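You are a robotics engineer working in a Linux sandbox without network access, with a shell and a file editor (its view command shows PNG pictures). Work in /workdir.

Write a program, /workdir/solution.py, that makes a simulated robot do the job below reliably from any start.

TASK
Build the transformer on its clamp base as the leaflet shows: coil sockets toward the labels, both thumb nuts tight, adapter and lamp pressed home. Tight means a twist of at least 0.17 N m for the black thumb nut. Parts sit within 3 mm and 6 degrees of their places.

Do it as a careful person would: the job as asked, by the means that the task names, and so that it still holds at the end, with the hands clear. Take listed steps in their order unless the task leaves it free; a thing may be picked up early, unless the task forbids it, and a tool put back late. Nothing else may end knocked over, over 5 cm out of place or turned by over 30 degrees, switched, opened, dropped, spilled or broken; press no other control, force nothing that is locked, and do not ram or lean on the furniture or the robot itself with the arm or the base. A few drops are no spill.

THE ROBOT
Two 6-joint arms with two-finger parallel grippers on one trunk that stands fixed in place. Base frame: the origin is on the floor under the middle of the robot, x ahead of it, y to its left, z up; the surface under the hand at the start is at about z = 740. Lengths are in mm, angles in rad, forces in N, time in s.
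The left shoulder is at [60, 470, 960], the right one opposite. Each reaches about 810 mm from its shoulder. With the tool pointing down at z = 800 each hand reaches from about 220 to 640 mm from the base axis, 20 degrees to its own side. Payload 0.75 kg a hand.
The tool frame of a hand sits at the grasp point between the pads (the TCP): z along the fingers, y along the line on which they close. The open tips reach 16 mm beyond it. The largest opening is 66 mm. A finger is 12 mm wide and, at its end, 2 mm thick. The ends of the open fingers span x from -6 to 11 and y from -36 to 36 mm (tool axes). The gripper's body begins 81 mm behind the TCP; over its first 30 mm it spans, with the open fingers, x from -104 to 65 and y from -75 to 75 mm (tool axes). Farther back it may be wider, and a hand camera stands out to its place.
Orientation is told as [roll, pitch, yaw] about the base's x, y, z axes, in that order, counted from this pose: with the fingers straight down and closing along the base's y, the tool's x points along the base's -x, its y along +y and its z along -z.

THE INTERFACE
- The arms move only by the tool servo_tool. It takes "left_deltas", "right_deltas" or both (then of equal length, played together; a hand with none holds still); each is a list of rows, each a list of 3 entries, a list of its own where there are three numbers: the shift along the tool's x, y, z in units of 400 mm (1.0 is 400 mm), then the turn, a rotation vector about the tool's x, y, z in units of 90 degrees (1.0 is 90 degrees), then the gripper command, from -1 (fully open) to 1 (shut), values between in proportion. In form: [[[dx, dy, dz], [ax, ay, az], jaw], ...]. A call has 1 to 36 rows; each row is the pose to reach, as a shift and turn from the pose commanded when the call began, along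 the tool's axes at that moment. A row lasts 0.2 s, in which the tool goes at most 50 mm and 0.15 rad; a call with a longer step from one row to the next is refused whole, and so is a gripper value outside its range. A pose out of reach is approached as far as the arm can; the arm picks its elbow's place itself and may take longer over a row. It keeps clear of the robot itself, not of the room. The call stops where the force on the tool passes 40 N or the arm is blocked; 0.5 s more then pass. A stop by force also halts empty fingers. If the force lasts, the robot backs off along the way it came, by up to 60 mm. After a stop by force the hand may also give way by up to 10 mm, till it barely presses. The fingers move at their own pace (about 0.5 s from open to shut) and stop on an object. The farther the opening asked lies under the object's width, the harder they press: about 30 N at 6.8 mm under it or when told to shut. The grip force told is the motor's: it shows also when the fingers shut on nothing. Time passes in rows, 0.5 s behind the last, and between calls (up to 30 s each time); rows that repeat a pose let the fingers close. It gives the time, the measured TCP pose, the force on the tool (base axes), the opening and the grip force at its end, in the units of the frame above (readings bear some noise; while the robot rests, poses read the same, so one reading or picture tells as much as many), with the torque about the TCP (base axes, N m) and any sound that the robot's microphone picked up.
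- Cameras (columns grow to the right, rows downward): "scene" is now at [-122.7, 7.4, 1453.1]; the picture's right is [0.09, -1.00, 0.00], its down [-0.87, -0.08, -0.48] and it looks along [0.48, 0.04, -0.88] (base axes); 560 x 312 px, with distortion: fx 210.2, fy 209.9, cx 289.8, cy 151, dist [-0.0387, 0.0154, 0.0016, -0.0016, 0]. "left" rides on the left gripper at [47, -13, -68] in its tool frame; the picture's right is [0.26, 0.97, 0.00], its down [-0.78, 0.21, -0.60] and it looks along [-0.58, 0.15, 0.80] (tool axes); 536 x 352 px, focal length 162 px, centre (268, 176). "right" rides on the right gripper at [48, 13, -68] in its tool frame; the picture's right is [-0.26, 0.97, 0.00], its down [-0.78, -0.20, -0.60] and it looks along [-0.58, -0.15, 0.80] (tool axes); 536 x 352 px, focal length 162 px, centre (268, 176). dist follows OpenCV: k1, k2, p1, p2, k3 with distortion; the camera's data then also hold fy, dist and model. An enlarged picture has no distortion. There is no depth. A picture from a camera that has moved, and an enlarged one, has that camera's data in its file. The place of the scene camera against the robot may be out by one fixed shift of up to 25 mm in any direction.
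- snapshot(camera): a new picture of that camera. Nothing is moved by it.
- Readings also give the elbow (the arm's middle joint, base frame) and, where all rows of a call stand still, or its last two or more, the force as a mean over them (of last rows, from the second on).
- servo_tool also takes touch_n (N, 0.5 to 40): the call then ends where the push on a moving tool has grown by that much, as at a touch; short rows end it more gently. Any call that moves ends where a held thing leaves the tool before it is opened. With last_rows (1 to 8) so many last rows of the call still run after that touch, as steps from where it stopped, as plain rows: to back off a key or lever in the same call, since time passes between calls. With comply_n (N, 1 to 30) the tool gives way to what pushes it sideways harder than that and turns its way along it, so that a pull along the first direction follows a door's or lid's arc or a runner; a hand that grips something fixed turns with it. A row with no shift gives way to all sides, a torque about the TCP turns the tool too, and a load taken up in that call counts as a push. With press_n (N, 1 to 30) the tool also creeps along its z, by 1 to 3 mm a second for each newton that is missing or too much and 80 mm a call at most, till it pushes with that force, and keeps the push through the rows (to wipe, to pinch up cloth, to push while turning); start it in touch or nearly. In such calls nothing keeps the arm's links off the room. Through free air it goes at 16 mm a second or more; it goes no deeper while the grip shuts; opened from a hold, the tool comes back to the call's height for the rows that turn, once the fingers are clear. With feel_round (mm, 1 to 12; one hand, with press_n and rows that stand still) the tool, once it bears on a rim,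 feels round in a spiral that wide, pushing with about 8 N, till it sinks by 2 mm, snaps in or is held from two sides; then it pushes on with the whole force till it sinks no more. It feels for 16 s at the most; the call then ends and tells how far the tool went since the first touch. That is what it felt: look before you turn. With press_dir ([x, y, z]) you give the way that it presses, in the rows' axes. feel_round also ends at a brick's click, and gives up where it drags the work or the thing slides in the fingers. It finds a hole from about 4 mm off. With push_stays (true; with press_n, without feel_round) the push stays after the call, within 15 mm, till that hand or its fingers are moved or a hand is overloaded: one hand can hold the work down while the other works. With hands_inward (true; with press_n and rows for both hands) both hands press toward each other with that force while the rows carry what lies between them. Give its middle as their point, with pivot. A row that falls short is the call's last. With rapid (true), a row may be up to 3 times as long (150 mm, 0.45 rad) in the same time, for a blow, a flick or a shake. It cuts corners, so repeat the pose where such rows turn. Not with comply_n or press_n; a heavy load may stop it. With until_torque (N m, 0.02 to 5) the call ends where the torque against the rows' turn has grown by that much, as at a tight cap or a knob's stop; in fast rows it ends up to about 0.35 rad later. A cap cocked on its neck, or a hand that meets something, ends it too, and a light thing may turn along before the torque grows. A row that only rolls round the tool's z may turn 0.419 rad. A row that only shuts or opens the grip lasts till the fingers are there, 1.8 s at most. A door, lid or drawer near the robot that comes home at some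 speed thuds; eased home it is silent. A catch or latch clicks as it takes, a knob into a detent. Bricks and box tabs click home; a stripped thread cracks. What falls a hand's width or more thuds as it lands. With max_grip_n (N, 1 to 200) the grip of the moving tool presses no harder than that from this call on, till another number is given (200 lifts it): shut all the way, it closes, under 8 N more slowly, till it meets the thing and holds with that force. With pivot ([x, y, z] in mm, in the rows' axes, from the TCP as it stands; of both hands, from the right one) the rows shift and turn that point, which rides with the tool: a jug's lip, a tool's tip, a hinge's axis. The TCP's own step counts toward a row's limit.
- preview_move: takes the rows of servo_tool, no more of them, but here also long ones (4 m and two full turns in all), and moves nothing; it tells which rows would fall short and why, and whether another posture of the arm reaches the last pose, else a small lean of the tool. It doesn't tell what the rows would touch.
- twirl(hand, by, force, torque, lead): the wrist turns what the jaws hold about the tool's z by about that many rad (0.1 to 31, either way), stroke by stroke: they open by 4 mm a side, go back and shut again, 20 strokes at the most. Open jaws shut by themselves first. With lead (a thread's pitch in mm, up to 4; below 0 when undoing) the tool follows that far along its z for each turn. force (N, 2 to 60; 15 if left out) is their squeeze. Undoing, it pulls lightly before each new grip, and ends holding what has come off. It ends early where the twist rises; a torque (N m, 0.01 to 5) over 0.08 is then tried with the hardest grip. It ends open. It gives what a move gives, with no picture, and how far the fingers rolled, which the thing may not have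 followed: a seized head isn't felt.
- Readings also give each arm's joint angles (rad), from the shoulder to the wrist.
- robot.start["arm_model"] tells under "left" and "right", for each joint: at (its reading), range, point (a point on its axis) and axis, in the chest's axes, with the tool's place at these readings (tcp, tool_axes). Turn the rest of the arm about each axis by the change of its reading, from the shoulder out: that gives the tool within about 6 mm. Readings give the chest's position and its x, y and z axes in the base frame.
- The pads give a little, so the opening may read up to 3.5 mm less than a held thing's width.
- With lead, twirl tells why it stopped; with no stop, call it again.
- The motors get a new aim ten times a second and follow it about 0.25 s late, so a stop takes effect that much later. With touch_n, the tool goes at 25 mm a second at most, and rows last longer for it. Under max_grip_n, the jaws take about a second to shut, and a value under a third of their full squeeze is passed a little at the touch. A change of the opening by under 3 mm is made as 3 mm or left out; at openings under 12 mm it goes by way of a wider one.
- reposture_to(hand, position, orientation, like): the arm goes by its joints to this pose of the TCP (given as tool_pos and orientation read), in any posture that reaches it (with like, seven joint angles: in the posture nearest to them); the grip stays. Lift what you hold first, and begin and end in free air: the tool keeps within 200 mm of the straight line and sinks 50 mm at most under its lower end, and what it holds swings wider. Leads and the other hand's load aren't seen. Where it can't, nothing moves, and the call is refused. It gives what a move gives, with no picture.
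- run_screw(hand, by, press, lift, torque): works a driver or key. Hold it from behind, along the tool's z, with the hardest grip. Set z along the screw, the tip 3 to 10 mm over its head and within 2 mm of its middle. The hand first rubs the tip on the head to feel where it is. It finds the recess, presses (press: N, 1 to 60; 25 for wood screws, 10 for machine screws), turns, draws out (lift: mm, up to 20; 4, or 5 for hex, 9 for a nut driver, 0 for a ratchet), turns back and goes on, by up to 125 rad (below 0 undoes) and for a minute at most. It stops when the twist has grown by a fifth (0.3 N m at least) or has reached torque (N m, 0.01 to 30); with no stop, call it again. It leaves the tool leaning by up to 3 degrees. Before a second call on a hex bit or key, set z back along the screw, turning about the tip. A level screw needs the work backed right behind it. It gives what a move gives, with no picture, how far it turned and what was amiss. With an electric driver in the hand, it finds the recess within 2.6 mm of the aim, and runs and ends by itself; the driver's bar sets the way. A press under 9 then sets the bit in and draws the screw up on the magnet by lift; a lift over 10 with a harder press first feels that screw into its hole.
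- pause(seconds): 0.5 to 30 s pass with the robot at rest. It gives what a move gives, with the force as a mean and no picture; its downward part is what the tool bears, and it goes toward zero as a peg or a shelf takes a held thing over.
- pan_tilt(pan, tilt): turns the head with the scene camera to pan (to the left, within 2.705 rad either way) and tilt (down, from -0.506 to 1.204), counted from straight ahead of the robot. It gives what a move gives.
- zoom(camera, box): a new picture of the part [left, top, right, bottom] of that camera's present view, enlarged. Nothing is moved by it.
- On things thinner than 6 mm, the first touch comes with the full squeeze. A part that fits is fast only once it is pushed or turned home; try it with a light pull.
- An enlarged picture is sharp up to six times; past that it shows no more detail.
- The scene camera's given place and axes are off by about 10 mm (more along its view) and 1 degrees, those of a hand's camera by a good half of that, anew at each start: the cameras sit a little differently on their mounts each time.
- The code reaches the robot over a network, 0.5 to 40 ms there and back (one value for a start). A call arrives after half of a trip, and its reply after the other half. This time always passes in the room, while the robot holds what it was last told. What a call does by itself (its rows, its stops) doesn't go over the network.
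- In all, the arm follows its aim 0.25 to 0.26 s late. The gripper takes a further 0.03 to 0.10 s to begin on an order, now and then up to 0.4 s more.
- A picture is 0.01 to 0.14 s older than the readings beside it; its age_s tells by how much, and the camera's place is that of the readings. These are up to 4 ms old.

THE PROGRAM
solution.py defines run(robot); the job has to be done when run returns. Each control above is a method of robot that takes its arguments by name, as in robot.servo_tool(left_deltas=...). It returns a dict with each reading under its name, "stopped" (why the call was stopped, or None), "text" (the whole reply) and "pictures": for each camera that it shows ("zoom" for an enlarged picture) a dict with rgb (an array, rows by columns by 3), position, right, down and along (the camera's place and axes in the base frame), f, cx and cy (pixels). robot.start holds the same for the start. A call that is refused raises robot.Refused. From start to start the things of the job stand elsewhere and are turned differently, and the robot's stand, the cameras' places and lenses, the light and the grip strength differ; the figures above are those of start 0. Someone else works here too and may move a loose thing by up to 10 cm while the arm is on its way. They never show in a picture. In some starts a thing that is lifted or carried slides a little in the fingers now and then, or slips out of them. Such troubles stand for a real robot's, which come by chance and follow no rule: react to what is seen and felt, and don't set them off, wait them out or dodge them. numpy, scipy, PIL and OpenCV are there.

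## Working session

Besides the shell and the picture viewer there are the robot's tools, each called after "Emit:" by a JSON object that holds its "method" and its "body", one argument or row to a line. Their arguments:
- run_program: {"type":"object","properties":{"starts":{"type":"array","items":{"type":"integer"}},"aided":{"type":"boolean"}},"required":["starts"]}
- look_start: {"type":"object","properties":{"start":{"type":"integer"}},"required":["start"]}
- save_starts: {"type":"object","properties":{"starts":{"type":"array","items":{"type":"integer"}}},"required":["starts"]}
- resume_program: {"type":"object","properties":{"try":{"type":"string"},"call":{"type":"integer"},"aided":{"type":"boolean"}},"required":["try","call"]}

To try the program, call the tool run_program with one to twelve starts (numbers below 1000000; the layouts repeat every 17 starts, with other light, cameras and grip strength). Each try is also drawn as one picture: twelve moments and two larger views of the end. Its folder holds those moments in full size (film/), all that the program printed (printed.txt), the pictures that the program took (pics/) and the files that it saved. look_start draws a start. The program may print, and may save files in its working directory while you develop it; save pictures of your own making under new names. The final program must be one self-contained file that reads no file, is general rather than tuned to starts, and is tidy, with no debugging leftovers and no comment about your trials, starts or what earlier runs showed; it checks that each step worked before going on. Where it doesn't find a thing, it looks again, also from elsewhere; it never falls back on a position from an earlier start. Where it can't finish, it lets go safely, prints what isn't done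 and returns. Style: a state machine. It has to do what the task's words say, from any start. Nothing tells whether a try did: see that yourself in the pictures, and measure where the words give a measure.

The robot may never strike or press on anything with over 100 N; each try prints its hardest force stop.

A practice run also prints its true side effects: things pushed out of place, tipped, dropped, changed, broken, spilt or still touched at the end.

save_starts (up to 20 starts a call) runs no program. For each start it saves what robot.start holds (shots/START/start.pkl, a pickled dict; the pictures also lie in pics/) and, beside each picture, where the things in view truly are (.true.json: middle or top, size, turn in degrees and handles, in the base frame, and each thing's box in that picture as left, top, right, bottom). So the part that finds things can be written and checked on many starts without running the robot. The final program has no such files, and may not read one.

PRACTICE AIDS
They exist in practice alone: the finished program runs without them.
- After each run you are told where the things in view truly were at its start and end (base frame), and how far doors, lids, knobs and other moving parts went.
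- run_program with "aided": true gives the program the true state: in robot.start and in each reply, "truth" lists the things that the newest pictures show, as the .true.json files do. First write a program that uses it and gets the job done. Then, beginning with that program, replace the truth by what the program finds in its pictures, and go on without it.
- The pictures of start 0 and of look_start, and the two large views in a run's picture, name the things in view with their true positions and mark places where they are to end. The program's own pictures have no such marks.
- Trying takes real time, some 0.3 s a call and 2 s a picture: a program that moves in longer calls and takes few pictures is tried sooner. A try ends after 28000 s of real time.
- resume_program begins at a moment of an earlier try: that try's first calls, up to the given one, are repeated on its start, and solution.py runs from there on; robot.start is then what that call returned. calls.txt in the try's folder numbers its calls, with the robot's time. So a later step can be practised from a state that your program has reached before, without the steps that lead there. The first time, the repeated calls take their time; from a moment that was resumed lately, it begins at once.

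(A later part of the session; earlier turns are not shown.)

```bash
cd /workdir && cat src/e_arm.py src/g_eyes.py
```

```text
# ---------------------------------------------------------------------------
# Kinematics, for whole arrays of postures at once
# ---------------------------------------------------------------------------

SHOULDERS = {"left": np.array([60.0, 470.0, 960.0]), "right": np.array([60.0, -470.0, 960.0])}
UPPER_ARM, ELBOW_SET, FOREARM, HAND_LENGTH = np.hypot(60, 300), np.arctan2(60, 300), 300.0, 199.7
TOOL_IN_WRIST, TOOL_DOWN = rot_y(90 * DEG), rot_y(np.pi)
LOWEST = np.array([-2.0, -1.5, 0.42, -2.9, 0.22, -2.95])
HIGHEST = np.array([2.0, 1.15, 2.95, 2.9, 2.0, 2.95])


def spin(axis, angles):
    i, j = (axis + 1) % 3, (axis + 2) % 3
    R = np.zeros(np.shape(angles) + (3, 3))
    R[..., axis, axis] = 1
    R[..., i, i] = R[..., j, j] = np.cos(angles)
    R[..., j, i] = np.sin(angles)
    R[..., i, j] = -R[..., j, i]
    return R


def chain(q):
    """Tool pose, elbow, wrist and joint axes, from the shoulder."""
    q = np.moveaxis(np.asarray(q, float), -1, 0)
    waist = spin(2, q[0])
    elbow = waist @ spin(1, q[1]) @ np.array([60.0, 0, 300])
    forearm = waist @ spin(1, q[1] + q[2] - 90 * DEG)
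    wrist = elbow + FOREARM * forearm[..., 0]
    pitched = forearm @ spin(0, q[3]) @ spin(1, q[4])
    T = np.zeros(q.shape[1:] + (4, 4))
    T[..., :3, :3] = pitched @ spin(0, q[5]) @ TOOL_IN_WRIST
    T[..., :3, 3], T[..., 3, 3] = wrist + HAND_LENGTH * pitched[..., 0], 1
    axes = [waist[..., 2], waist[..., 1], waist[..., 1], forearm[..., 0], pitched[..., 1], pitched[..., 0]]
    return T, elbow, wrist, np.stack(axes, -2)


def forward(q):
    return chain(q)[0]


def jacobian(q):
    """Change of the tool's pose, along its own axes, per change of each joint."""
    T, elbow, wrist, axes = chain(q)
    levers = T[:3, 3] - np.array([np.zeros(3), np.zeros(3), elbow, wrist, wrist, wrist])
    return np.hstack([np.cross(axes, levers) @ T[:3, :3], axes @ T[:3, :3]]).T


def inverse(T):
    """Joint angles with the elbow up and the wrist bent forward; a stretched arm if out of reach."""
    wrist = T[..., :3, 3] - HAND_LENGTH * T[..., :3, 2]
    out, up = np.hypot(wrist[..., 0], wrist[..., 1]), wrist[..., 2]
    cosine = (out ** 2 + up ** 2 - UPPER_ARM ** 2 - FOREARM ** 2) / (2 * UPPER_ARM * FOREARM)
    bend = np.arccos(np.clip(cosine, -1, 0.99))
    waist = np.arctan2(wrist[..., 1], wrist[..., 0])
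    lift = np.arctan2(out, up) - np.arctan2(FOREARM * np.sin(bend), UPPER_ARM + FOREARM * np.cos(bend))
    M = np.swapaxes(spin(2, waist) @ spin(1, lift + bend - 90 * DEG), -1, -2) @ T[..., :3, :3] @ TOOL_IN_WRIST.T
    return np.stack([waist, lift - ELBOW_SET, bend + ELBOW_SET, np.arctan2(M[..., 1, 0], -M[..., 2, 0]),
                     np.arccos(np.clip(M[..., 0, 0], -1, 1)), np.arctan2(M[..., 0, 1], M[..., 0, 2])], -1)


def strain(q):
    """A cost that rises toward the limits of the joints and is infinite near them."""
    spare = np.minimum(q - LOWEST, HIGHEST - q) - (0, 0.03, 0.1, 0.1, 0.08, 0.1)
    cost = (ramp(spare, 0.35, 0) ** 2).sum(-1) + 0.04 * q[..., 3] ** 2
    return np.where((spare > 0).all(-1), cost, np.inf)


def blend(A, B, part):
    return nudge(A, part * change_between(A, B))


# ---------------------------------------------------------------------------
# Driving an arm
# ---------------------------------------------------------------------------

class Setback(Exception):
    """A step has not worked; the job may go on after a fresh look."""


class Linkage(Node):
    """The joints: their readings, and the offsets by which the true angles differ."""

    def __init__(self, belief, root, read):
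        self.belief, self.parent, self.read, self.offsets = belief, root, read, np.zeros(6)
        self.slot = belief.add(self, np.diag([0.015, 0.02, 0.02, 0.03, 0.03, 0.03]) ** 2)

    @property
    def local(self):
        return forward(self.read + self.offsets)

    def slope(self):
        return adjoint(self.place) @ jacobian(self.read + self.offsets)

    def shift(self, change):
        self.offsets = self.offsets + change


class Drive:
    """How far the aim must lead each soft joint: its sag, plus its friction in the way it moves.

    A Kalman filter learns the rest: a drift of the tool's pose that changes as the aim moves on,
    and for each joint an offset and more or less friction."""

    STIFFNESS = np.array([100.0, 265, 227, 50, 100, 20])  # N m / rad
    SAG = np.array([0, 26, 9.5, 38, 17.6, 0]) / 1000  # rad, with the hand 500 mm out from the joint
    FRICTION = np.array([2.3, 2.9, 2.8, 2.3, 2.9, 2.6]) / 1000
    LOAD_FRICTION = np.array([0, 17.3, 5.6, 0, 0, 0]) / 1000
    SCATTER = np.diag(np.repeat([0.7, 0.002, 0.001, 0.0007], [3, 3, 6, 6]) ** 2)
    MEMORY = np.repeat([30.0, 1000, 1e5], 6)  # mm

    def __init__(self):
        self.learned, self.covariance = np.zeros(18), self.SCATTER.copy()

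    def slope(self, q, way):
        to_tool = np.kron(np.eye(2), forward(q)[:3, :3].T)
        return np.c_[np.linalg.solve(jacobian(q), to_tool), np.eye(6), np.diag(way)]

    def lead(self, q, way, push, weight):
        """push is the force that the tool is to exert and weight what it carries, in N."""
        T, elbow, wrist, axes = chain(q)
        joints = np.array([np.zeros(3), np.zeros(3), elbow, wrist, wrist, wrist])
        lever = (np.cross((wrist + T[:3, 3]) / 2 - joints, UP) * axes).sum(1) / 500
        bend = jacobian(q)[:3].T @ ((push + weight * UP) @ T[:3, :3]) / 1000 / self.STIFFNESS
        friction = self.FRICTION + self.LOAD_FRICTION * np.abs(lever) * (1 + weight / 25)
        return self.SAG * lever + bend + way * friction + self.slope(q, way) @ self.learned

    def forget(self, distance):
        kept = np.exp(-distance / self.MEMORY)
        self.learned *= kept
        self.covariance = self.covariance * np.outer(kept, kept) + self.SCATTER * (1 - kept ** 2)

    def learn(self, q, way, moved, shortfall):
        """Returns the part of the joints' shortfall that is real, not rounding of the encoders."""
        H = self.slope(q, way) * moved[:, None]
        cross = self.covariance @ H.T
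        gain = cross @ np.linalg.inv(H @ cross + 0.001 ** 2 * np.eye(6))
        self.learned += gain @ shortfall
        self.covariance -= gain @ cross.T
        return H @ gain @ shortfall


class Arm:
    CAMERAS = {
        "left": pose((47.4, -12.5, -68), Rotation.from_euler("ZX", (75.16, -36.63), degrees=True).as_matrix()),
        "right": pose((47.3, 12.5, -67.8), Rotation.from_euler("ZX", (104.84, -36.62), degrees=True).as_matrix())}
    SLACK = spread(0.7, 0.2)
    ROUNDING = 0.0014  # of the joint readings

    def __init__(self, robot, side, belief):
        self.robot, self.side = robot, side
        self.root = Node(belief, None, pose(SHOULDERS[side]), spread((3, 3, 4), 0.3))
        self.joints = Linkage(belief, self.root, self.reading(robot.start))
        self.tool = Node(belief, self.joints, np.eye(4), self.SLACK)
        self.camera = Node(belief, self.tool, self.CAMERAS[side], spread(5, 0.5))
        self.drive, self.push, self.way = Drive(), np.zeros(3), np.zeros(6)
        self.aim = self.goal = self.joints.read
        self.jaw, self.load, self.reply, self.synced = FULL_OPENING, None, robot.start, False

    @property
    def place(self):
        return self.tool.place

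    @property
    def opening(self):
        return self.reply[self.side + "_gripper_width"]

    @property
    def posture(self):
        return self.joints.read + self.joints.offsets

    def reading(self, reply):
        """The joint readings, refined by the finer reading of the tool's pose."""
        mirror = -1 if self.side == "left" else 1
        q = np.delete(reply[self.side + "_joint angles"], 2) * (mirror, 1, 1, mirror, 1, mirror)
        told = pose(reply[self.side + "_tool_pos"] - SHOULDERS[self.side],
                    Rotation.from_euler("xyz", reply[self.side + "_orientation"]).as_matrix() @ TOOL_DOWN)
        weights = np.array([0.004] * 3 + [1.0] * 3)
        J, miss = jacobian(q) * weights[:, None], change_between(forward(q), told) * weights
        return q + np.linalg.solve(J.T @ J + np.eye(6), J.T @ miss)

    def take_over(self):
        """Sets the servo's aim to a known pose near the present one, as rows count from it."""
        self.way, self.goal, self.synced = np.zeros(6), self.joints.read, True
        self.aim = self.aim_for(self.goal, self.way)
        T = forward(self.aim)
        self.reply = self.robot.reposture_to(
            hand=self.side, position=(T[:3, 3] + SHOULDERS[self.side]).tolist(),
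            orientation=Rotation.from_matrix(T[:3, :3] @ TOOL_DOWN).as_euler("xyz").tolist(),
            like=list(self.reply[self.side + "_joint angles"]))
        self.note(self.reading(self.reply))

    def posture_for(self, T):
        return inverse(inv(self.root.place) @ T @ inv(self.tool.local))

    def place_at(self, q):
        return self.root.place @ forward(q) @ self.tool.local

    def send(self, aims, jaws=None, **options):
        """Plays one row for each aim, split into as many rows and calls as the servo needs."""
        rows, last = [], self.aim
        for aim, jaw in zip(aims, jaws or [self.jaw] * len(aims)):
            step = change_between(forward(last), forward(aim))
            pure_roll = norm(step[:5] * (1, 1, 1, 200, 200)) < 1e-6
            count = int(max(norm(step[:3]) / 47, norm(step[3:]) / (0.41 if pure_roll else 0.142))) + 1
            rows += [(last + (aim - last) * (k + 1) / count, jaw) for k in range(count)]
            last = aim
        while rows:
            origin, deltas = forward(self.aim), []
            while rows and len(deltas) < 36 and not (deltas and norm(deltas[-1][1]) > 1.7):
                self.aim, self.jaw = rows.pop(0)
                step = change_between(origin, forward(self.aim))
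                deltas.append([list(step[:3] / 400), list(step[3:] / (90 * DEG)), 1 - 2 * self.jaw / FULL_OPENING])
            self.reply = self.robot.servo_tool(**{self.side + "_deltas": deltas}, **options)
            if self.reply["stopped"]:
                self.aim = self.goal = self.reading(self.reply)
                self.note(self.aim)
                self.synced = False
                raise Setback(f"the {self.side} arm was stopped: {self.reply['stopped']}")
        return self.reading(self.reply)

    def perform(self, control, **options):
        """Runs a control that moves the aim by itself, so that the aim is only roughly known after it."""
        if control == "servo_tool":
            options[self.side + "_deltas"] = [[[0, 0, 0], [0, 0, 0], 1 - 2 * self.jaw / FULL_OPENING]] * options.pop("rows")
        else:
            options["hand"] = self.side
        self.reply = getattr(self.robot, control)(**options)
        self.note(self.reading(self.reply))
        self.way, self.goal, self.synced = np.zeros(6), self.joints.read, False
        self.aim = self.aim_for(self.goal, self.way)

    def note(self, read):
        distance = norm((read - self.joints.read) * (500, 500, 300, 200, 200, 100))
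        self.tool.fade(np.exp(-distance / 100), self.SLACK)
        self.tool.doubt(spread(0.4, 0.1))
        self.joints.read = read

    def aim_for(self, goal, way):
        return goal + self.drive.lead(goal, way, self.push, self.load.kind.weight if self.load else 0)

    def follow(self, postures, free=True, dwell=0):
        """Goes through the postures, a row for each. A move that is not free may meet resistance."""
        start = last = self.joints.read if free else self.goal
        rows, way = [], self.way
        for goal in np.asarray(postures) - self.joints.offsets:
            moving = np.abs(goal - last) > 0.0003
            way, last = np.where(moving, np.sign(goal - last), way), np.where(moving, goal, last)
            rows.append((goal, way))
        step = change_between(forward(self.aim), forward(self.aim_for(goal, way)))
        self.drive.forget(norm(step[:3]) + 380 * norm(step[3:]) + 0.5)
        read = self.send([self.aim_for(*row) for row in rows + rows[-1:] * dwell])
        self.goal, self.way = goal, way
        if free and self.synced:
            moved = last != start
            real = self.drive.learn(goal, way, moved, goal - read)
            read = np.clip(np.where(moved, goal - real, start), read - self.ROUNDING, read + self.ROUNDING)
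        self.note(read)

    def travel(self, waypoints):
        """Goes along straight lines in joint space, easing in and out of each."""
        postures, last = [], self.posture
        for q in waypoints:
            along_way = forward(np.linspace(last, q, 8))
            steps = np.array([change_between(a, b) for a, b in zip(along_way, along_way[1:])])
            rows = max(np.linalg.norm(steps[:, :3], axis=1).sum() / 34, np.linalg.norm(steps[:, 3:], axis=1).sum() / 0.115,
                       np.abs(q - last).max() / 0.14)
            speed = np.minimum(np.minimum(np.arange(int(rows) + 3) + 1, np.arange(int(rows) + 3)[::-1] + 0.7), 3)
            postures += [last + (q - last) * part for part in speed.cumsum() / speed.sum()]
            last = q
        self.follow(postures, dwell=1)

    def slide(self, T, pace=10.0, free=True, dwell=0):
        """Takes the tool straight to T at pace mm a row."""
        start = self.place if free else self.place_at(self.goal + self.joints.offsets)
        step = change_between(start, T)
        count = int(max(norm(step[:3]), 120 * norm(step[3:])) / pace) + 1
        postures = np.array([self.posture_for(blend(start, T, (k + 1) / count)) for k in range(count)])
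        beyond = np.maximum(LOWEST - postures, postures - HIGHEST).max() > 0.07
        if beyond or np.abs(np.diff(postures, axis=0, prepend=[self.posture])).max() > 1:
            raise Setback(f"the {self.side} arm cannot reach")
        self.follow(postures, free, dwell)

    def settle(self, T, within=0.6, pace=10.0):
        for _ in range(5):
            miss = change_between(self.place, T)
            if norm(miss[:3]) < within and norm(miss[3:]) < within / 50:
                break
            self.slide(T, pace, dwell=1)

    def roll(self, angle, pace=0.41, **options):
        """Turns the last joint alone to an angle."""
        way = np.r_[self.way[:5], np.sign(angle - self.posture[5])]
        goal = np.r_[self.goal[:5], angle - self.joints.offsets[5]]
        aim = np.r_[self.aim[:5], self.aim_for(goal, way)[5]]
        read = self.send(np.linspace(self.aim, aim, int(abs(aim[5] - self.aim[5]) / pace) + 2)[1:], **options)
        self.goal, self.way = goal, way
        self.note(np.clip(np.r_[self.joints.read[:5], goal[5]], read - self.ROUNDING, read + self.ROUNDING))

    def squeeze(self, opening, **options):
        """Opens or shuts the fingers and leaves the aim as it is."""
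        read = self.send([self.aim] * 2, [opening] * 2, **options)
        self.note(np.clip(self.joints.read, read - self.ROUNDING, read + self.ROUNDING))

    def set_jaw(self, opening, **options):
        """Opens or shuts the fingers while the joints rest in the middle of their friction."""
        self.way, self.goal = np.zeros(6), self.joints.read
        aim = self.aim_for(self.goal, self.way)
        opening = float(np.clip(opening, 0, FULL_OPENING))
        read = self.send([aim] * 3, [self.jaw, opening, opening], **options)
        self.note(np.clip(self.goal, read - self.ROUNDING, read + self.ROUNDING))


# ---------------------------------------------------------------------------
# Cameras
# ---------------------------------------------------------------------------

class Camera:
    MAX_ZOOM, MAX_PIXELS_PER_MM = 6.0, 4.5

    def __init__(self, robot, name, node):
        picture = robot.start["pictures"][name]
        self.robot, self.name, self.node, self.f = robot, name, node, picture["f"]
        self.size = np.array(picture["rgb"].shape[1::-1], float)
        self.matrix = np.array([(self.f, 0, picture["cx"]), (0, self.f, picture["cy"]), (0, 0, 1)], float)
        self.distortion = np.array(picture.get("dist", np.zeros(5)), float)
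        self.gain = np.ones(3)
        self.balance(picture["rgb"])

    def balance(self, rgb):
        """Sets the colour gains from the green mat in a picture."""
        colours = cv2.blur(rgb, (3, 3)).reshape(-1, 3)
        r, g, b = colours.T.astype(float)
        mat = (g > 1.15 * r) & (g > 1.15 * b) & (g > 45)
        if mat.sum() > 1000:
            self.gain = MAT_RGB / np.median(colours[mat], 0)

    def pixels(self, points):
        seen = apply(inv(self.node.place), points)
        seen[:, 2] = np.maximum(seen[:, 2], 0.3 * np.abs(seen[:, :2]).max(1))
        return cv2.projectPoints(seen, np.zeros(3), np.zeros(3), self.matrix, self.distortion)[0][:, 0]

    def enlarge(self, middle, zoom):
        half = self.size / zoom / 2
        middle = np.clip(middle, half, self.size - half)
        area = np.r_[middle - half, middle + half].clip(0, np.tile(self.size, 2))
        return self.robot.zoom(camera=self.name, box=area.tolist())["pictures"]["zoom"]

    def look_at(self, points, margin=6):
        """The most enlarged view that holds the points."""
        pixels = self.pixels(points).clip(0, self.size)
        closest = self.MAX_PIXELS_PER_MM * norm(points.mean(0) - self.node.place[:3, 3]) / self.f
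        zoom = np.clip(min(*self.size / (np.ptp(pixels, axis=0) + 2 * margin), closest), 1, self.MAX_ZOOM)
        return View(self.enlarge((pixels.min(0) + pixels.max(0)) / 2, zoom), self.gain)

    def panorama(self, points, f):
        """One view of the points with focal length f, put together from several pictures."""
        pixels, zoom = self.pixels(points).clip(0, self.size), min(f / self.f, self.MAX_ZOOM)
        tile = self.size / zoom
        low, high = pixels.min(0) + tile / 2, pixels.max(0) - tile / 2
        counts = np.ceil(np.maximum(high - low, 0) / (0.92 * tile)).astype(int) + 1
        tiles = [self.enlarge(middle, zoom) for middle in itertools.product(*map(np.linspace, low, high, counts))]
        corners = np.array([((0, 0), self.size) - np.array([t["cx"], t["cy"]]) for t in tiles])
        corners *= f / np.array([t["f"] for t in tiles])[:, None, None]
        centre = -corners.min((0, 1))
        size = np.ceil(corners.max((0, 1)) + centre).astype(int)
        rgb = np.zeros((size[1], size[0], 3), np.uint8)
        for t in tiles:
            scale = f / t["f"]
            shift = centre - 0.5 - scale * (np.array([t["cx"], t["cy"]]) - 0.5)
            cv2.warpAffine(t["rgb"], np.c_[scale * np.eye(2), shift], tuple(size), rgb,
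                           cv2.INTER_LINEAR, cv2.BORDER_TRANSPARENT)
        return View(dict(tiles[0], rgb=rgb, f=f, cx=centre[0], cy=centre[1]), self.gain)
```

```bash
cd /workdir && cat src/f_plan.py src/i_bench.py
```

```text
# ---------------------------------------------------------------------------
# Free space, as a map of heights
# ---------------------------------------------------------------------------

class Ground:
    """The height of the table and the things on it, for each square mm."""

    CORNER, SIZE = np.array([100, -620]), np.array([800, 1280])
    ROBOT_PLATFORM = 165, 835.0

    def __init__(self, things):
        self.heights = np.full(self.SIZE, TABLE_TOP, np.float32)
        self.heights[:self.ROBOT_PLATFORM[0] - self.CORNER[0]] = self.ROBOT_PLATFORM[1]
        for thing in things:
            for solid in thing.shape.solids:
                self._raise(solid, thing.place)

    def _raise(self, solid, T):
        corners = self.cell(apply(T, solid.corners))
        (x0, y0), (x1, y1) = corners.min(0), corners.max(0) + 1
        x, y = np.arange(x0, x1)[:, None] + self.CORNER[0], np.arange(y0, y1) + self.CORNER[1]
        top, bottom = np.inf, -np.inf
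        for a, b, c, d in solid.planes @ inv(T):
            level = -(a * x + b * y + d) / (max(c, 1e-6) if c >= 0 else min(c, -1e-6))
            top, bottom = (np.minimum(top, level), bottom) if c >= 0 else (top, np.maximum(bottom, level))
        patch = self.heights[x0:x1, y0:y1]
        np.maximum(patch, np.where(top > bottom, top, 0), out=patch)

    def cell(self, points):
        return np.clip((points[..., :2] - self.CORNER + 0.5).astype(np.int32), 0, self.SIZE - 1)

    def under(self, points):
        cell = self.cell(points)
        return self.heights[cell[..., 0], cell[..., 1]]

    def settle(self, kind, T):
        """The pose in which a thing dropped at T comes to rest, and whether it lies flat there."""
        for _ in range(3):
            points, centre = apply(T, kind.skin), apply(T, kind.balance)
            floor = self.under(points)
            if np.ptp(floor) < 0.5 and _ == 0:
                return shifted(T, UP * (floor - points[:, 2]).max()), True
            levers = np.c_[np.ones(len(points)), (points - centre)[:, :2]]
            lift, a, b = linprog([1, 0, 0], -levers, points[:, 2] - floor, bounds=[(None, None)] + [(-0.15, 0.15)] * 2).x
            T = pose(centre + lift * UP, turn((b, -a, 0))) @ pose(-centre) @ T
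        return T, False


class Space(Ground):
    """The ground grown by several margins, to test points for the room they have."""

    ROOMS = np.array([1, 3, 6, 9, 12, 18, 36, 48, 60, 72])

    def __init__(self, things):
        super().__init__(things)
        grown, layers = self.heights, []
        cross, square = (cv2.getStructuringElement(shape, (3, 3)) for shape in (cv2.MORPH_CROSS, cv2.MORPH_RECT))
        for room in range(1, self.ROOMS[-1] + 1):
            grown = cv2.dilate(grown, square) + 1 if room % 3 == 1 else np.maximum(cv2.dilate(grown, cross), grown + 1)
            if room in self.ROOMS:
                layers.append((grown * 16).astype(np.int16))
        self.layers = np.stack(layers).ravel()

    def cramped(self, points, room, wider=0):
        """Which points have less than their room; wider goes that many layers further."""
        layer = np.clip(np.searchsorted(self.ROOMS, room) + wider, 0, len(self.ROOMS) - 1)
        cell = self.cell(points)
        return self.layers[(layer * self.SIZE[0] + cell[..., 0]) * self.SIZE[1] + cell[..., 1]] > 16 * points[..., 2]


def carried(T, points):
    """The points of a body at each of the poses T."""
    return points.astype(np.float32) @ np.swapaxes(T[:, :3, :3], 1, 2).astype(np.float32) + T[:, None, :3, 3].astype(np.float32)


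def body(arm, q, opening):
    """Points on the hand and along the forearm for each of the postures, and the room they need."""
    T, elbow, wrist, _ = chain(q)
    skin, room = hand_skin(arm.side, 2 * round(opening / 2 + 0.3))
    hand = carried(arm.root.place @ T, np.vstack([skin, [(0, 0, -150), (0, 0, -175)]]))
    forearm = apply(arm.root.place, wrist[:, None] + np.linspace(0, 1, 8)[:, None] * (elbow - wrist)[:, None])
    return np.concatenate([hand, forearm.astype(np.float32)], 1), np.r_[room, 36, 36, np.full(8, 48)]


def posture_costs(space, arm, T, opening, lift):
    """What it costs to stand at each tool pose and to rise from it by lift; infinite if that cannot be."""
    q, raised = arm.posture_for(T), T.copy()
    raised[:, 2, 3] += lift
    above = arm.posture_for(raised)
    cost = np.maximum(strain(q), strain(above)) + np.where(np.abs(q - above).max(1) < 0.7, 0, np.inf)
    possible = np.flatnonzero(np.isfinite(cost))
    for batch in np.array_split(possible, len(possible) // 1000 + 1):
        points, room = body(arm, q[batch], opening)
        hit = space.cramped(points, room).any(1)
        cost[batch[hit]] = np.inf
        points = points[~hit]
        cost[batch[~hit]] += 0.1 * np.sqrt(space.cramped(points, room, 1).sum(1)) + 0.04 * np.sqrt(space.cramped(points, room, 2).sum(1))
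    return cost


# ---------------------------------------------------------------------------
# Paths through free space
# ---------------------------------------------------------------------------

def raised(arm, q, height):
    """The posture with the hand higher up, drawn in toward the shoulder where it must be."""
    T = shifted(forward(q), height * UP)
    wrist = T[:3, 3] - HAND_LENGTH * T[:3, 2]
    limit = np.sqrt(max(max(585, norm(chain(q)[2])) ** 2 - wrist[2] ** 2, 1))
    T[:2, 3] -= unit(wrist[:2]) * max(norm(wrist[:2]) - limit, 0)
    return np.clip(inverse(T), np.minimum(LOWEST, q), np.maximum(HIGHEST, q))


def plan_path(space, arm, goal):
    """Waypoints from the arm's posture to goal that keep the hand and its load clear."""
    start = arm.posture
    load = apply(arm.load.local, arm.load.kind.skin) if arm.load else np.zeros((0, 3))

    def crowding(a, b):
        """For postures from a to b: whether the arm is cramped, and whether it is near anything."""
        q = np.linspace(a, b, int(norm((b - a) * (600, 600, 450, 230, 230, 120)) / 6) + 2)
        points, room = body(arm, q, arm.opening)
        points = np.concatenate([points, carried(arm.root.place @ forward(q), load)], 1)
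        room = np.r_[room, np.ones(len(load))]
        return space.cramped(points, room, -1).any(1), space.cramped(points, np.maximum(room + 6, 12)).any(1)

    def exits(q):
        """Lists of waypoints that lead from q into the open."""
        found = [] if crowding(q, q)[1][0] else [[q]]
        way = [q]
        for height in (25, 55, 95, 145, 205):
            way = way + [raised(arm, q, height)]
            hit, near = crowding(way[-2], way[-1])
            if hit[2:].any():
                break
            if not near[-1]:
                straight = not crowding(q, way[-1])[0][2:].any() and height < 60
                found.append([q, way[-1]] if straight else [q, way[1], way[-1]] if len(way) < 5 else [q, way[2], way[-1]])
        return found

    def length(way):
        return sum(norm((b - a) * (500, 500, 300, 200, 200, 120)) + 40 for a, b in zip(way, way[1:]))

    if length([start, goal]) < 130 and not crowding(start, goal)[0].any():
        return [goal]
    pairs = sorted(itertools.product(exits(start), exits(goal)), key=lambda p: length(p[0] + p[1][::-1]))
    random = np.random.default_rng(0)
    for out, into in pairs:
        if not crowding(out[-1], into[-1])[1].any():
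            return out[1:] + into[::-1]
    for attempt in range(300 if pairs else 0):
        out, into = pairs[random.integers(len(pairs))]
        detour = random.normal((0, -0.3, 0.15, 0, 0, 0), (0.2, 0.25, 0.25, 0.4, 0.4, 0.5)) * (0.5 + attempt / 100)
        via = np.clip((out[-1] + into[-1]) / 2 + detour, LOWEST + 0.1, HIGHEST - 0.1)
        if not crowding(out[-1], via)[1].any() and not crowding(via, into[-1])[1].any():
            return out[1:] + [via] + into[::-1]
    raise Setback(f"no free path for the {arm.side} arm")


# ---------------------------------------------------------------------------
# Choosing a grasp, and where to set a part down if one grasp cannot do it all
# ---------------------------------------------------------------------------

GRASP_PLAY, RELEASE_PLAY = 10.0, 6.0


class Grasps:
    """All the ways to hold a kind of part: tool poses in the part's frame."""

    def __init__(self, kind):
        rows = []
        for point, axis, width, cost in kind.grips:
            first = unit(np.cross(axis, UP if abs(axis[2]) < 0.5 else X_AXIS))
            for angle, side, depth in itertools.product(np.arange(48) * 7.5 * DEG, SIDES, (6.5, 3.0)):
                z, y = turn(angle * axis) @ first, side * axis
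                R = np.c_[np.cross(y, z), y, z]
                rows.append((pose(point + R @ (depth * UP - FINGERTIP), R), point, width, cost + (6.5 - depth) / 7))
        self.kind, self._usable = kind, {}
        self.tool, self.point, self.width, self.cost = map(np.array, zip(*rows))

    def usable(self, up):
        """The grasps that can be taken from above while the part's direction up is up, and their costs."""
        key = tuple(np.round(up, 2) + 0.0)
        if key not in self._usable:
            axis, upright = self.tool[:, :3, 1], -self.tool[:, :3, 2] @ up
            index = np.flatnonzero((np.abs(axis @ up) < 0.5) & (upright > 0.2))
            index = index[[self._fits(i, up) for i in index]] if len(index) else index
            twist = (np.cross(self.kind.balance - self.point[index], up) * axis[index]).sum(1) * self.kind.weight
            cost = self.cost[index] + 0.7 * (1 - upright[index]) + (twist / 70) ** 2 + 4 * (axis[index] @ up) ** 2
            self._usable[key] = index, cost
        return self._usable[key]

    def _fits(self, i, up):
        skin, room = hand_skin("left", self.width[i])
        points = apply(self.tool[i], skin)
        rise = unit(up - (up @ self.tool[i, :3, 1]) * self.tool[i, :3, 1])
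        points = np.vstack([points + height * rise for height in (0, 15, 35)])
        near = np.linalg.norm(points - self.kind.shape.middle, axis=1) < self.kind.shape.radius + 6
        return (self.kind.shape.gap(points[near]) > np.tile(np.where(room > 3, 5, -0.1), 3)[near]).all()


grasps_of = functools.lru_cache(Grasps)


def hold_costs(space, arms, kind, places, play, lift, wanted=None):
    """Costs, for each place, of each pair of an arm and a grasp."""
    grasps = grasps_of(kind)
    usable = [grasps.usable(T[2, :3]) for T in places]
    at = np.concatenate([np.full(len(index), k) for k, (index, _) in enumerate(usable)])
    index, own = (np.concatenate(column) for column in zip(*usable))
    costs = np.full((len(places), len(arms), len(grasps.tool)), np.inf, np.float32)
    for (a, arm), width in itertools.product(enumerate(arms), set(grasps.width)):
        some = (grasps.width[index] == width) & (True if wanted is None else wanted[a, index])
        T = np.asarray(places)[at[some]] @ grasps.tool[index[some]]
        costs[at[some], a, index[some]] = own[some] + posture_costs(space, arm, T, width + play, lift)
    return costs


def nearest_twin(kind, R, to):
    """The turn R or one that looks the same, whichever tips the part least from the turn to."""
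    return max((R @ twin for twin in kind.twins), key=lambda other: other[2] @ to[2] + 0.01 * np.trace(other.T @ to))


def resting_places(space, kind, turns):
    """Poses in which the part can be set down on free patches of the board."""
    free = (np.abs(space.heights - BOARD_TOP) < 0.3).astype(np.uint8)
    room = cv2.distanceTransform(free, cv2.DIST_L2, 3)[::5, ::5]
    cells = np.stack(np.indices(room.shape), -1) * 5 + space.CORNER
    farthest = np.max([np.linalg.norm(cells - shoulder[:2], axis=2) for shoulder in SHOULDERS.values()], 0)
    merit = np.where(room > 12, np.minimum(room, 45) - farthest / 6, -np.inf)
    places = []
    for _ in range(14):
        if not np.isfinite(merit.max()):
            break
        spot = cells[np.unravel_index(merit.argmax(), merit.shape)]
        merit[np.linalg.norm(cells - spot, axis=2) < 22 + len(places) / len(turns) / 3] = -np.inf
        for R, yaw in itertools.product(turns, np.arange(18) * 20 * DEG):
            R = rot_z(yaw) @ R
            T = pose(np.r_[spot - (R @ kind.shape.middle)[:2], BOARD_TOP - (kind.skin @ R[2]).min()], R)
            skin = apply(T, kind.skin)
            if space.under(skin).min() > BOARD_TOP - 1 and not space.cramped(skin * (1, 1, 0) + (BOARD_TOP + 7) * UP, 6).any():
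                places.append(T)
    return places


class Transfer:
    """One pick and place: who takes the part how, and where it goes (None: to its goal)."""

    def __init__(self, arm, grasps, index, rest=None, twin=None):
        self.arm, self.rest, self.twin = arm, rest, twin
        self.grasp, self.point, self.width = grasps.tool[index], grasps.point[index], grasps.width[index]


def plan_transfer(space, arms, step):
    """The first transfer of the cheapest chain that brings the step's part to its goal."""
    kind, now, regrasp = step.part.kind, step.part.place, 2.5
    grasps = grasps_of(kind)
    taking = hold_costs(space, arms, kind, [now], GRASP_PLAY, 40)[0] + step.grudges(grasps, arms)
    goals = [step.goal @ pose(rotation=twin) for twin in kind.twins]
    ending = hold_costs(space, arms, kind, goals, RELEASE_PLAY, step.depth + 14)
    ending += np.array([step.awkwardness(goal @ grasps.tool) for goal in goals])[:, None]
    to_go = ending.min(0)
    total = taking + to_go
    a, g = np.unravel_index(total.argmin(), total.shape)
    best, transfer = total[a, g], Transfer(arms[a], grasps, g, twin=kind.twins[ending[:, a, g].argmin()])
    if best < taking.min() + to_go.min() + regrasp or np.isinf(taking.min() + to_go.min()):
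        return transfer if np.isfinite(best) else None

    turns = [nearest_twin(kind, R, now[:3, :3]) for R in kind.rests]
    nearest = max(range(len(turns)), key=lambda k: turns[k][2] @ now[2, :3])
    for chosen, wanted in (([turns[k] for k in {0, nearest}], np.isfinite(taking) | np.isfinite(to_go)), (turns, None)):
        places = resting_places(space, kind, chosen)
        if not places:
            continue
        holding = hold_costs(space, arms, kind, places, GRASP_PLAY, 40, wanted)
        onward = to_go
        for _ in range(1 if wanted is not None else 3):
            from_place = (holding + onward).min((1, 2)) + regrasp
            setting_down = holding + from_place[:, None, None]
            onward = np.minimum(to_go, setting_down.min(0))
        total = taking + setting_down
        p, a, g = np.unravel_index(total.argmin(), total.shape)
        if total[p, a, g] < best:
            return Transfer(arms[a], grasps, g, rest=places[p])
        if np.isfinite(best):
            return transfer
    return None


# ---------------------------------------------------------------------------
# The bench: arms, cameras and things as the robot believes them to be
# ---------------------------------------------------------------------------

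class Bench:
    WORK_AREA = np.array([(x, y, z) for x, z in ((190, 740), (740, 900)) for y in (-450, 490)])

    def __init__(self, robot):
        self.robot, self.belief = robot, Belief()
        self.arms = [Arm(robot, side, self.belief) for side in SHOULDERS]
        self.eyes = {arm: Camera(robot, arm.side, arm.camera) for arm in self.arms}
        self.head = Camera(robot, "scene", Node(self.belief, None, np.eye(4), spread(1, 1)))
        self.things = [Thing(self.belief, name, kind) for name, kind in (
            ("board", BOARD), ("leaflet", LEAFLET), ("base", BASE), ("red coil", RED_COIL), ("blue coil", BLUE_COIL),
            ("bar", BAR), ("core", CORE), ("yoke", YOKE), ("lamp", LAMP), ("adapter", ADAPTER),
            ("thumb nut", NUT), ("thumb nut", NUT))]
        self.board, self.leaflet, self.base = self.things[:3]

    def others(self, *skipped):
        """The known things that are not in a hand."""
        held = [arm.load for arm in self.arms]
        return [thing for thing in self.things if thing.known and thing not in skipped and thing not in held]

    # Moving

    def go(self, arm, T):
        """Takes the tool to T along a free path."""
        arm.travel(plan_path(Space(self.others()), arm, arm.posture_for(T)))

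    def park(self, arm):
        T = pose((300, SHOULDERS[arm.side][1], 1080), TOOL_DOWN)
        if norm(arm.place[:3, 3] - T[:3, 3]) > 50:
            self.go(arm, T)

    def make_room_for(self, arm):
        for other in self.arms:
            if other is not arm:
                self.park(other)

    # Seeing

    def blockers(self, camera, skipped):
        """What may hide the node skipped from a camera."""
        found = [(thing.shape, thing.place, 0.7) for thing in self.things
                 if thing.known and thing not in (skipped, self.board)]
        for arm in self.arms:
            own = camera is self.eyes[arm]
            if skipped is not arm.tool:
                found.append((fingers(round(arm.opening)), arm.place, 1.2 if own else 4))
            if not own:
                _, elbow, wrist, _ = chain(arm.posture)
                found.append((HAND_BODY, arm.place, 8))
                for a, b in ((np.zeros(3), elbow), (elbow, wrist)):
                    axes = Rotation.align_vectors([b - a], [UP])[0].as_matrix()
                    found.append((LIMB, arm.root.place @ pose(a, axes), 12))
        back = inv(camera.node.place)
        return [(shape, back @ T, margin) for shape, T, margin in found]

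    def fit(self, camera, view, node, shape=None):
        """Corrects the belief if the view shows a thing about where it is expected; returns the fit or None."""
        T, H, covariance = self.belief.link(camera.node, node)
        floor = spread(0.4, 0.4) if shape else spread(0.3 if camera is self.head else 0.15, 0.2)
        covariance = covariance + floor
        fit = Fit(view, shape or node.shape, T, covariance, self.blockers(camera, node))
        change = change_between(T, fit.T)
        fit.surprise = change @ np.linalg.solve(covariance, change)
        if fit.count < 15 or fit.support < 0.3 or fit.surprise > 40:
            return None
        self.belief.correct(H, fit.information, fit.pull, floor)
        return fit

    def measure(self, camera, things, points=None):
        """Fits the things in one picture that holds the points, or else all of the things."""
        if points is None:
            points = np.vstack([apply(thing.place, thing.shape.corners) for thing in things])
        view = camera.look_at(points)
        return [self.fit(camera, view, thing) for thing in things]

    def locate(self, camera, view, thing):
        """Searches a whole view for a thing; returns whether it is there."""
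        eye = camera.node.place
        favourites = [(self.board.place @ T, spread((2, 2, 0.3), (0.5, 0.5, 2))) for T in STORAGE.get(thing.kind, ())]
        search = Search(view, eye, thing.kind, Ground(self.others(thing, self.leaflet)), self.blockers(camera, thing))
        doubt = self.belief.link(self.board if self.board.known else None, camera.node)[2]
        rating, T, covariance, _ = search.best(doubt, favourites)
        thing.known = rating > 0.65
        if thing.known:
            thing.put(None, T, covariance)
            self.fit(camera, view, thing)
        return thing.known

    def aim_head(self, pan, tilt):
        self.robot.pan_tilt(pan=pan, tilt=tilt)
        told = View(self.robot.snapshot(camera="scene")["pictures"]["scene"]).told
        self.head.node.put(None, told, spread(12, 1.2))

    def survey(self):
        """Finds everything in the head camera's view."""
        view = self.head.panorama(self.WORK_AREA, 1150)
        for thing in self.others():
            if not thing.parent and thing is not self.board:
                thing.doubt(spread((2, 2, 0), (0, 0, 2), thing.place))
                fit = self.fit(self.head, view, thing)
                thing.known = bool(fit and fit.support > 0.55)
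        for thing in self.things:
            if not thing.known and self.locate(self.head, view, thing) and thing is self.base:
                self.board.flip(HALF_TURN[int(thing.place[:3, 1] @ self.board.place[:3, 1] < 0)])

    def vantage(self, arm, point, distance, yaw):
        """The tool's pose, fingers down, from which its camera looks straight at a point."""
        R = rot_z(yaw) @ TOOL_DOWN
        return pose(point - R @ apply(arm.camera.local, distance * UP), R)

    def see_fingers(self, arm):
        camera, shape = self.eyes[arm], fingers(round(arm.opening, 1))
        return self.fit(camera, camera.look_at(apply(arm.place, shape.point), 12), arm.tool, shape)

    def calibrate(self, arm):
        """Learns where the hand and its camera truly are from views of the fingers and the base."""
        self.make_room_for(arm)
        camera, outward = self.eyes[arm], np.sign(SHOULDERS[arm.side][1])
        for yaw, distance in ((-35, 340), (-90, 290), (0, 280)):
            T = self.vantage(arm, self.base.place[:3, 3] + (-20, 30 * outward, 40), distance, yaw * outward * DEG)
            if np.isfinite(strain(arm.posture_for(T))):
                self.go(arm, T)
                wide = camera.enlarge(camera.size / 2, 1)
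                camera.balance(wide["rgb"])
                self.see_fingers(arm)
                self.fit(camera, View(wide, camera.gain), self.board)
                self.measure(camera, [self.base])
```

```bash
cd /workdir && cat src/h_search.py src/j_job.py
```

```text
# ---------------------------------------------------------------------------
# Finding a thing anywhere in a view
# ---------------------------------------------------------------------------

@functools.lru_cache
def lying_turns(kind):
    """The different turns in which a thing can lie, each with a cost for being unusual."""
    turns = {}
    for (rank, rest), k in itertools.product(enumerate(kind.rests), range(36)):
        R = rot_z(k * 10 * DEG) @ rest
        turns.setdefault(max(tuple((R @ twin).round(2).ravel() + 0.0) for twin in kind.twins), (R, 0.06 * min(rank, 2)))
    return list(turns.values())


def fill(image, pixels, value):
    hull = cv2.convexHull((pixels.clip(-2e4, 2e4) * 16).astype(np.int32))
    cv2.fillConvexPoly(image, hull, value, cv2.LINE_8, 4)


class Search:
    """Matches a kind's silhouettes to the colours that nothing known explains, then fits its edges."""

    def __init__(self, view, eye, kind, ground, blockers):
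        self.view, self.eye, self.kind, self.ground, self.blockers = view, eye, kind, ground, blockers
        wood, mat = view.paint("wood"), view.paint("mat")
        bare = mat if kind is BOARD else np.maximum(wood, mat)
        colour = np.max([view.paint(name) for name in kind.colours], 0)
        self.unexplained = np.ones_like(mat)
        for shape, place, _ in blockers:
            for solid in shape.solids:
                seen = apply(place, solid.corners)
                if seen[:, 2].max() > 10:
                    fill(self.unexplained, view.project(seen), 0)
        self.unexplained = cv2.erode(self.unexplained, np.ones((3, 3), np.uint8))
        self.merits = cv2.merge([1.5 * colour - 0.5 - 0.5 * bare, 0.6 - 1.2 * bare, -colour]) * self.unexplained[..., None]
        self.colour = colour * self.unexplained * self._table(np.maximum(wood, mat))

    @staticmethod
    def _table(bare):
        """Which pixels lie within the outline of the mat and the board."""
        count, labels, stats, _ = cv2.connectedComponentsWithStats((cv2.blur(bare, (9, 9)) > 0.6).astype(np.uint8))
        table = np.zeros_like(bare)
        if count > 1:
            large = 1 + np.flatnonzero(stats[1:, 4] > 0.1 * stats[1:, 4].max())
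            fill(table, np.argwhere(np.isin(labels, large))[:, ::-1], 1)
        return table

    def point(self, pixel, height):
        """Where the line of sight through a pixel reaches a height."""
        ray = self.eye[:3, :3] @ self.view.rays(pixel)
        return self.eye[:3, 3] + ray * (height - self.eye[2, 3]) / min(ray[2], -0.05)

    def pixels_per_mm(self, point):
        return self.view.f / norm(point - self.eye[:3, 3])

    def seeds(self, count):
        """Pixels in the middle of patches of the right colour and about the right size."""
        height = BOARD_TOP + np.ptp(self.kind.shape.corners, axis=0).min() / 2
        size = np.sqrt(np.sort(np.ptp(self.kind.shape.corners, axis=0))[1:].prod())
        shrink = max(size * self.pixels_per_mm(self.point(self.view.size / 2, height)) / 16, 1)
        small = cv2.resize(self.colour, None, fx=1 / shrink, fy=1 / shrink, interpolation=cv2.INTER_AREA)
        blurred = [cv2.GaussianBlur(small, (0, 0), sigma, borderType=cv2.BORDER_CONSTANT) for sigma in (4, 12)]
        response, found = blurred[0] - 0.8 * blurred[1], []
        while len(found) < count and response.max() > 0.05:
            cell = np.unravel_index(response.argmax(), response.shape)[::-1]
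            cv2.circle(response, cell, 11, 0, -1)
            pixel = (np.array(cell) + 0.5) * shrink - 0.5
            x, y, _ = self.point(pixel, height)
            if 170 < x < (1100 if self.kind is LEAFLET else 780) and abs(y) < 500:
                found.append(pixel)
        return found

    def lying(self, pixel, R, floor):
        """The pose with the turn R whose middle is seen at the pixel."""
        middle = R @ self.kind.shape.middle
        return pose(self.point(pixel, floor + middle[2] - (self.kind.skin @ R[2]).min()) - middle, R)

    def match(self, poses, reach):
        """For poses near each other: their best merits, and where their middles are then seen."""
        shape, back = self.kind.shape, inv(self.eye)
        middle = apply(poses[0], shape.middle)
        scale = min(30 / (shape.radius * self.pixels_per_mm(middle)), 1)
        half, reach = 44, int(30 * reach)
        centre = self.view.project(apply(back, middle))
        levels = int(np.log2(1 / scale))
        merits = self.merits[::2 ** levels, ::2 ** levels]
        warp = np.c_[scale * 2 ** levels * np.eye(2), half + reach - scale * centre]
        patch = cv2.warpAffine(merits, warp, (2 * (half + reach) + 1,) * 2)
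        for T in poses:
            seen = back @ T
            origin = self.view.project(apply(seen, shape.middle))
            stamp = np.zeros((2 * half + 1, 2 * half + 1, 3), np.float32)
            for solid in sorted(shape.solids, key=lambda s: -norm(apply(seen, s.middle))):
                trim = solid.paint in ("steel", "bulb") and self.kind is not BAR
                fill(stamp, (self.view.project(apply(seen, solid.corners)) - origin) * scale + half, (1 - trim, trim, 0))
            whole = stamp.sum(2)
            stamp[..., 2] = cv2.dilate(whole, np.ones((7, 7), np.uint8)) - whole
            _, merit, _, at = cv2.minMaxLoc(cv2.matchTemplate(patch, stamp, cv2.TM_CCORR))
            yield merit / max(whole.sum(), 1), centre + (np.array(at) - reach) / scale

    def rest(self, pixel, R):
        """Where a thing seen at the pixel with about the turn R rests, and how well that is known."""
        T = self.lying(pixel, R, BOARD_TOP)
        for _ in range(3):
            T, flat = self.ground.settle(self.kind, pose(T[:3, 3], R))
            middle = apply(T, self.kind.shape.middle)
            T = shifted(T, self.point(pixel, middle[2]) - middle)
        size = max(self.kind.shape.radius / 40, 1)
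        height, tilt = (0.3 / size, 0.4 / size ** 2) if flat else (1.5, 4)
        return T, spread((2.5 * size, 2.5 * size, height), (tilt, tilt, 8), T)

    def best(self, camera_doubt, favourites=()):
        """The best (rating, pose, covariance) of all; favourites are (pose, covariance) to try as well."""
        turns, guesses = lying_turns(self.kind), []
        for seed in self.seeds(6):
            floor = float(self.ground.under(self.point(seed, BOARD_TOP)))
            matches = self.match([self.lying(seed, R, min(floor, BOARD_TOP)) for R, _ in turns], 0.8)
            guesses += [(merit - cost, pixel, R, cost) for (merit, pixel), (R, cost) in zip(matches, turns)]
        guesses.sort(key=lambda guess: -guess[0])
        tries, results = [(T, covariance, -0.15) for T, covariance in favourites], [(0, None, None)]
        for merit, pixel, R, cost in guesses:
            if merit < max(guesses[0][0] - 0.25, 0.1) or len(tries) >= 7:
                break
            T = self.lying(pixel, R, BOARD_TOP)
            if not any(same_place(self.kind, T, other, 0.6 * self.kind.shape.radius, 35) for other, _, _ in tries[len(favourites):]):
                tries.append((*self.rest(pixel, R), cost))
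        for T, covariance, cost in tries:
            seen = inv(self.eye) @ T
            across = adjoint(inv(seen))
            fit = Fit(self.view, self.kind.shape, seen, covariance + across @ camera_doubt @ across.T, self.blockers)
            if fit.count > 12:
                merit, _ = next(self.match([self.eye @ fit.T], 0))
                results.append((merit + fit.support * min(fit.visible + 0.4, 1) - cost, T, covariance, fit))
        return max(results, key=lambda result: result[0])


def mismatch(kind, T, goal):
    """By how many mm and degrees the pose T misses goal, or a twin of goal."""
    angle = min(norm(turn_of(T[:3, :3].T @ goal[:3, :3] @ twin)) for twin in kind.twins)
    return norm(apply(T, kind.shape.middle) - apply(goal, kind.shape.middle)), angle / DEG


def same_place(kind, T, other, distance, angle):
    return bool((np.array(mismatch(kind, T, other)) < (distance, angle)).all())


# ---------------------------------------------------------------------------
# The job
# ---------------------------------------------------------------------------

class Step:
    """A part, the thing that takes it, its seat on that thing, and how deep it goes in."""

    def __init__(self, part, holder, seat, depth, play):
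        self.part, self.holder, self.seat, self.depth, self.play = part, holder, pose(seat), depth, play
        self.done = False

    @property
    def goal(self):
        return self.holder.place @ self.seat

    def grudges(self, grasps, arms):
        return 0

    def awkwardness(self, T):
        if self.part.kind is NUT:
            lean = np.arccos(np.clip(-T[:, 2, 2], -1, 1)) / DEG
            return np.where(lean < 16, lean / 5, np.inf)
        return np.zeros(len(T))


class Job:
    def __init__(self, robot):
        self.bench = bench = Bench(robot)
        _, _, base, red, blue, bar, core, yoke, lamp, adapter, *nuts = bench.things
        self.steps = [
            Step(core, base, (0, 0, POCKET_FLOOR + 35), 19, spread((0.5, 0.5, 1), (0.5, 0.2, 0.5))),
            Step(blue, core, (-LEG_X, 0, 7), 50, spread((0.5, 0.5, 1), (0.5, 0.5, 2))),
            Step(red, core, (LEG_X, 0, 7), 50, spread((0.5, 0.5, 1), (0.5, 0.5, 2))),
            Step(yoke, core, (0, 0, 45), 0, spread((1.5, 1.5, 0.3), (0.3, 0.3, 2))),
            Step(bar, base, (0, 0, 109), 24, spread((0.6, 0.6, 1.5), (0.5, 0.3, 0.4))),
            Step(nuts[0], base, (-POST_X, 0, 121.5), 14, spread((0.3, 0.3, 2), 1)),
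            Step(nuts[1], base, (POST_X, 0, 121.5), 14, spread((0.3, 0.3, 2), 1)),
            Step(adapter, blue, (0, SOCKET_Y, 11.5), 15, spread(0.5, 1)),
            Step(lamp, red, (0, SOCKET_Y, 11.5), 15, spread(0.5, 1))]
        self.step = self.transfer = None

    @property
    def arm(self):
        return self.transfer.arm

    @property
    def part(self):
        return self.step.part

    @property
    def camera(self):
        return self.bench.eyes[self.arm]

    def start(self):
        bench = self.bench
        for arm in bench.arms:
            arm.take_over()
            bench.park(arm)
        bench.aim_head(0.0, 0.85)
        bench.survey()
        for arm in bench.arms[::-1]:
            bench.calibrate(arm)
        return self.choose

    def choose(self):
        self.step = next((step for step in self.steps if not step.done), None)
        if not self.step:
            return None
        self.transfer = plan_transfer(Space(self.bench.others(self.part)), self.bench.arms, self.step)
        if not self.transfer:
            raise Setback(f"no way to take the {self.part.name} to its place")
        say(self.part.name, self.arm.side, 'grasp', pq(self.transfer.grasp), 'rest', self.transfer.rest is not None and pq(self.transfer.rest))  #dev
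        return self.approach

    def approach(self):
        bench, arm, part = self.bench, self.arm, self.part
        bench.make_room_for(arm)
        space, planned = Space(bench.others()), part.place
        at_part = arm.posture_for(planned @ self.transfer.grasp)
        for height in (55, 75, 100, 130, 165):
            hover = raised(arm, at_part, height)
            points, room = body(arm, hover[None], FULL_OPENING)
            if not space.cramped(points, room + 6).any():
                break
        arm.travel(plan_path(space, arm, hover))
        arm.set_jaw(FULL_OPENING)
        part.doubt(spread((2, 2, 0.3), (1, 1, 3), part.place))
        if not bench.measure(self.camera, [part])[0]:
            raise Setback(f"the {part.name} is not where it was")
        return self.grasp

    def grasp(self):
        bench, arm, part, transfer = self.bench, self.arm, self.part, self.transfer
        arm.set_jaw(transfer.width + GRASP_PLAY)
        bench.go(arm, shifted(part.place @ transfer.grasp, 35 * UP))
        bench.see_fingers(arm)
        for height in (16, 0):
            if not bench.measure(self.camera, [part])[0]:
                raise Setback(f"the {part.name} is not where it was")
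            say('  off', dq(change_between(part.place @ transfer.grasp, arm.place)))  #dev
            arm.slide(shifted(part.place @ transfer.grasp, height * UP), 7, free=height > 0, dwell=1)
        bench.measure(self.camera, [part])
        say('  off', dq(change_between(part.place @ transfer.grasp, arm.place)))  #dev
        arm.set_jaw(0)
        say('  width', arm.opening, transfer.width, arm.reply[arm.side + '_finger_force'])  #dev
        if not -4.5 < arm.opening - transfer.width < 2:
            raise Setback(f"the {part.name} is not between the fingers")
        held = inv(arm.place) @ part.place
        closing = transfer.grasp[:3, 1]
        square = turn(np.cross(held[:3, :3] @ closing, Y_AXIS))
        centre = apply(held, transfer.point)
        part.put(arm.tool, pose(centre * (1, 0, 1), square) @ pose(-centre) @ held, np.zeros((6, 6)))
        self.loosen((1.5, 0.4, 1.5), (1, 3, 0.5))
        arm.load = part
        arm.slide(shifted(arm.place, 35 * UP), 8, dwell=1)
        bench.measure(self.camera, [part])
        say('  in hand', dq(change_between(transfer.grasp, inv(part.local))))  #dev
        return self.align if transfer.rest is None else self.set_down

    def set_down(self):
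        bench, arm, part, rest = self.bench, self.arm, self.part, self.transfer.rest
        bench.go(arm, shifted(rest, 20 * UP) @ inv(part.local))
        self.loosen((2, 0.2, 2), (0.5, 3, 0.3))
        view = View(self.camera.enlarge(self.camera.size / 2, 1), self.camera.gain)
        for thing in (part, bench.board, bench.base):
            bench.fit(self.camera, view, thing)
        arm.slide(shifted(rest, 5 * UP) @ inv(part.local), 7, dwell=1)
        arm.slide(shifted(rest, -2 * UP) @ inv(part.local), 3, free=False, dwell=1)
        self.let_go()
        part.put(None, shifted(part.place, (rest[2, 3] - part.place[2, 3]) * UP), spread((2, 2, 0.3), (1, 1, 3), rest))
        arm.slide(shifted(arm.place, 40 * UP), 8)
        bench.measure(self.camera, [part])
        return self.choose

    def loosen(self, shift, angle):
        """Allows for the held part's sliding and turning between the pads."""
        across = adjoint(inv(self.part.local) @ pose((FINGERTIP[0], 0, FINGERTIP[2] - 5)))
        self.part.doubt(across @ spread(shift, angle) @ across.T)

    def let_go(self):
        self.arm.set_jaw(self.transfer.width + RELEASE_PLAY)
        self.part.hang_on(None)
        self.arm.load = None

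    def tool_at(self, height):
        """The tool's pose that holds the part so high over its seat."""
        return self.step.goal @ pose(height * UP, self.transfer.twin) @ inv(self.part.local)

    def watch(self):
        """Measures the held part against its seat; returns how it is off, along the seat's axes."""
        bench, step = self.bench, self.step
        self.loosen((0.7, 0.1, 0.7), (0.3, 1, 0.2))
        things = list(dict.fromkeys([self.part, bench.base, step.holder]))
        for camera in (self.camera, bench.head):
            bench.measure(camera, things, np.vstack([apply(t.place, t.shape.corners) for t in (self.part, step.holder)]))
        off = change_between(step.goal, self.part.place @ pose(rotation=self.transfer.twin.T))
        say('  off seat', dq(off), 'sd', np.sqrt(np.diag(bench.belief.link(step.holder, self.part)[2]))[:3], 'F', self.arm.reply[self.arm.side + '_ft_force'])  #dev
        return off

    def align(self):
        bench, arm, step = self.bench, self.arm, self.step
        bench.go(arm, self.tool_at(step.depth + 16))
        self.loosen((2, 0.2, 2), (0.5, 3, 0.3))
        for height in (9, 5, 2):
            self.watch()
            arm.slide(self.tool_at(step.depth + height), 4, dwell=1)
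        self.watch()
        return self.insert

    def insert(self):
        bench, arm, step = self.bench, self.arm, self.step
        if self.part.kind is NUT:
            return None
        arm.slide(self.tool_at(max(step.depth - 5, -2)), 2, free=False, dwell=1)
        if self.watch()[2] > max(step.depth - 2, 1.5):
            say('on the rim')  #dev
            arm.slide(self.tool_at(step.depth + 14), 5)
            return self.align
        arm.slide(self.tool_at(-2), 4, free=False, dwell=1)
        self.watch()
        return self.release

    def release(self):
        bench, arm, step, part = self.bench, self.arm, self.step, self.part
        self.let_go()
        arm.slide(shifted(arm.place, 40 * UP), 8)
        bench.base.doubt(spread((1, 1, 0), (0, 0, 0.5)))
        part.put(step.holder, step.seat, step.play)
        bench.measure(self.camera, [bench.base, part])
        say('  seated', dq(change_between(step.seat, part.local)))  #dev
        step.done = True
        return self.choose

    def recover(self):
        bench = self.bench
        for arm in bench.arms:
            if arm.load:
                arm.load.hang_on(None)
                arm.load.known, arm.load = False, None
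            bench.park(arm)
            arm.take_over()
        bench.survey()
        return self.choose
```

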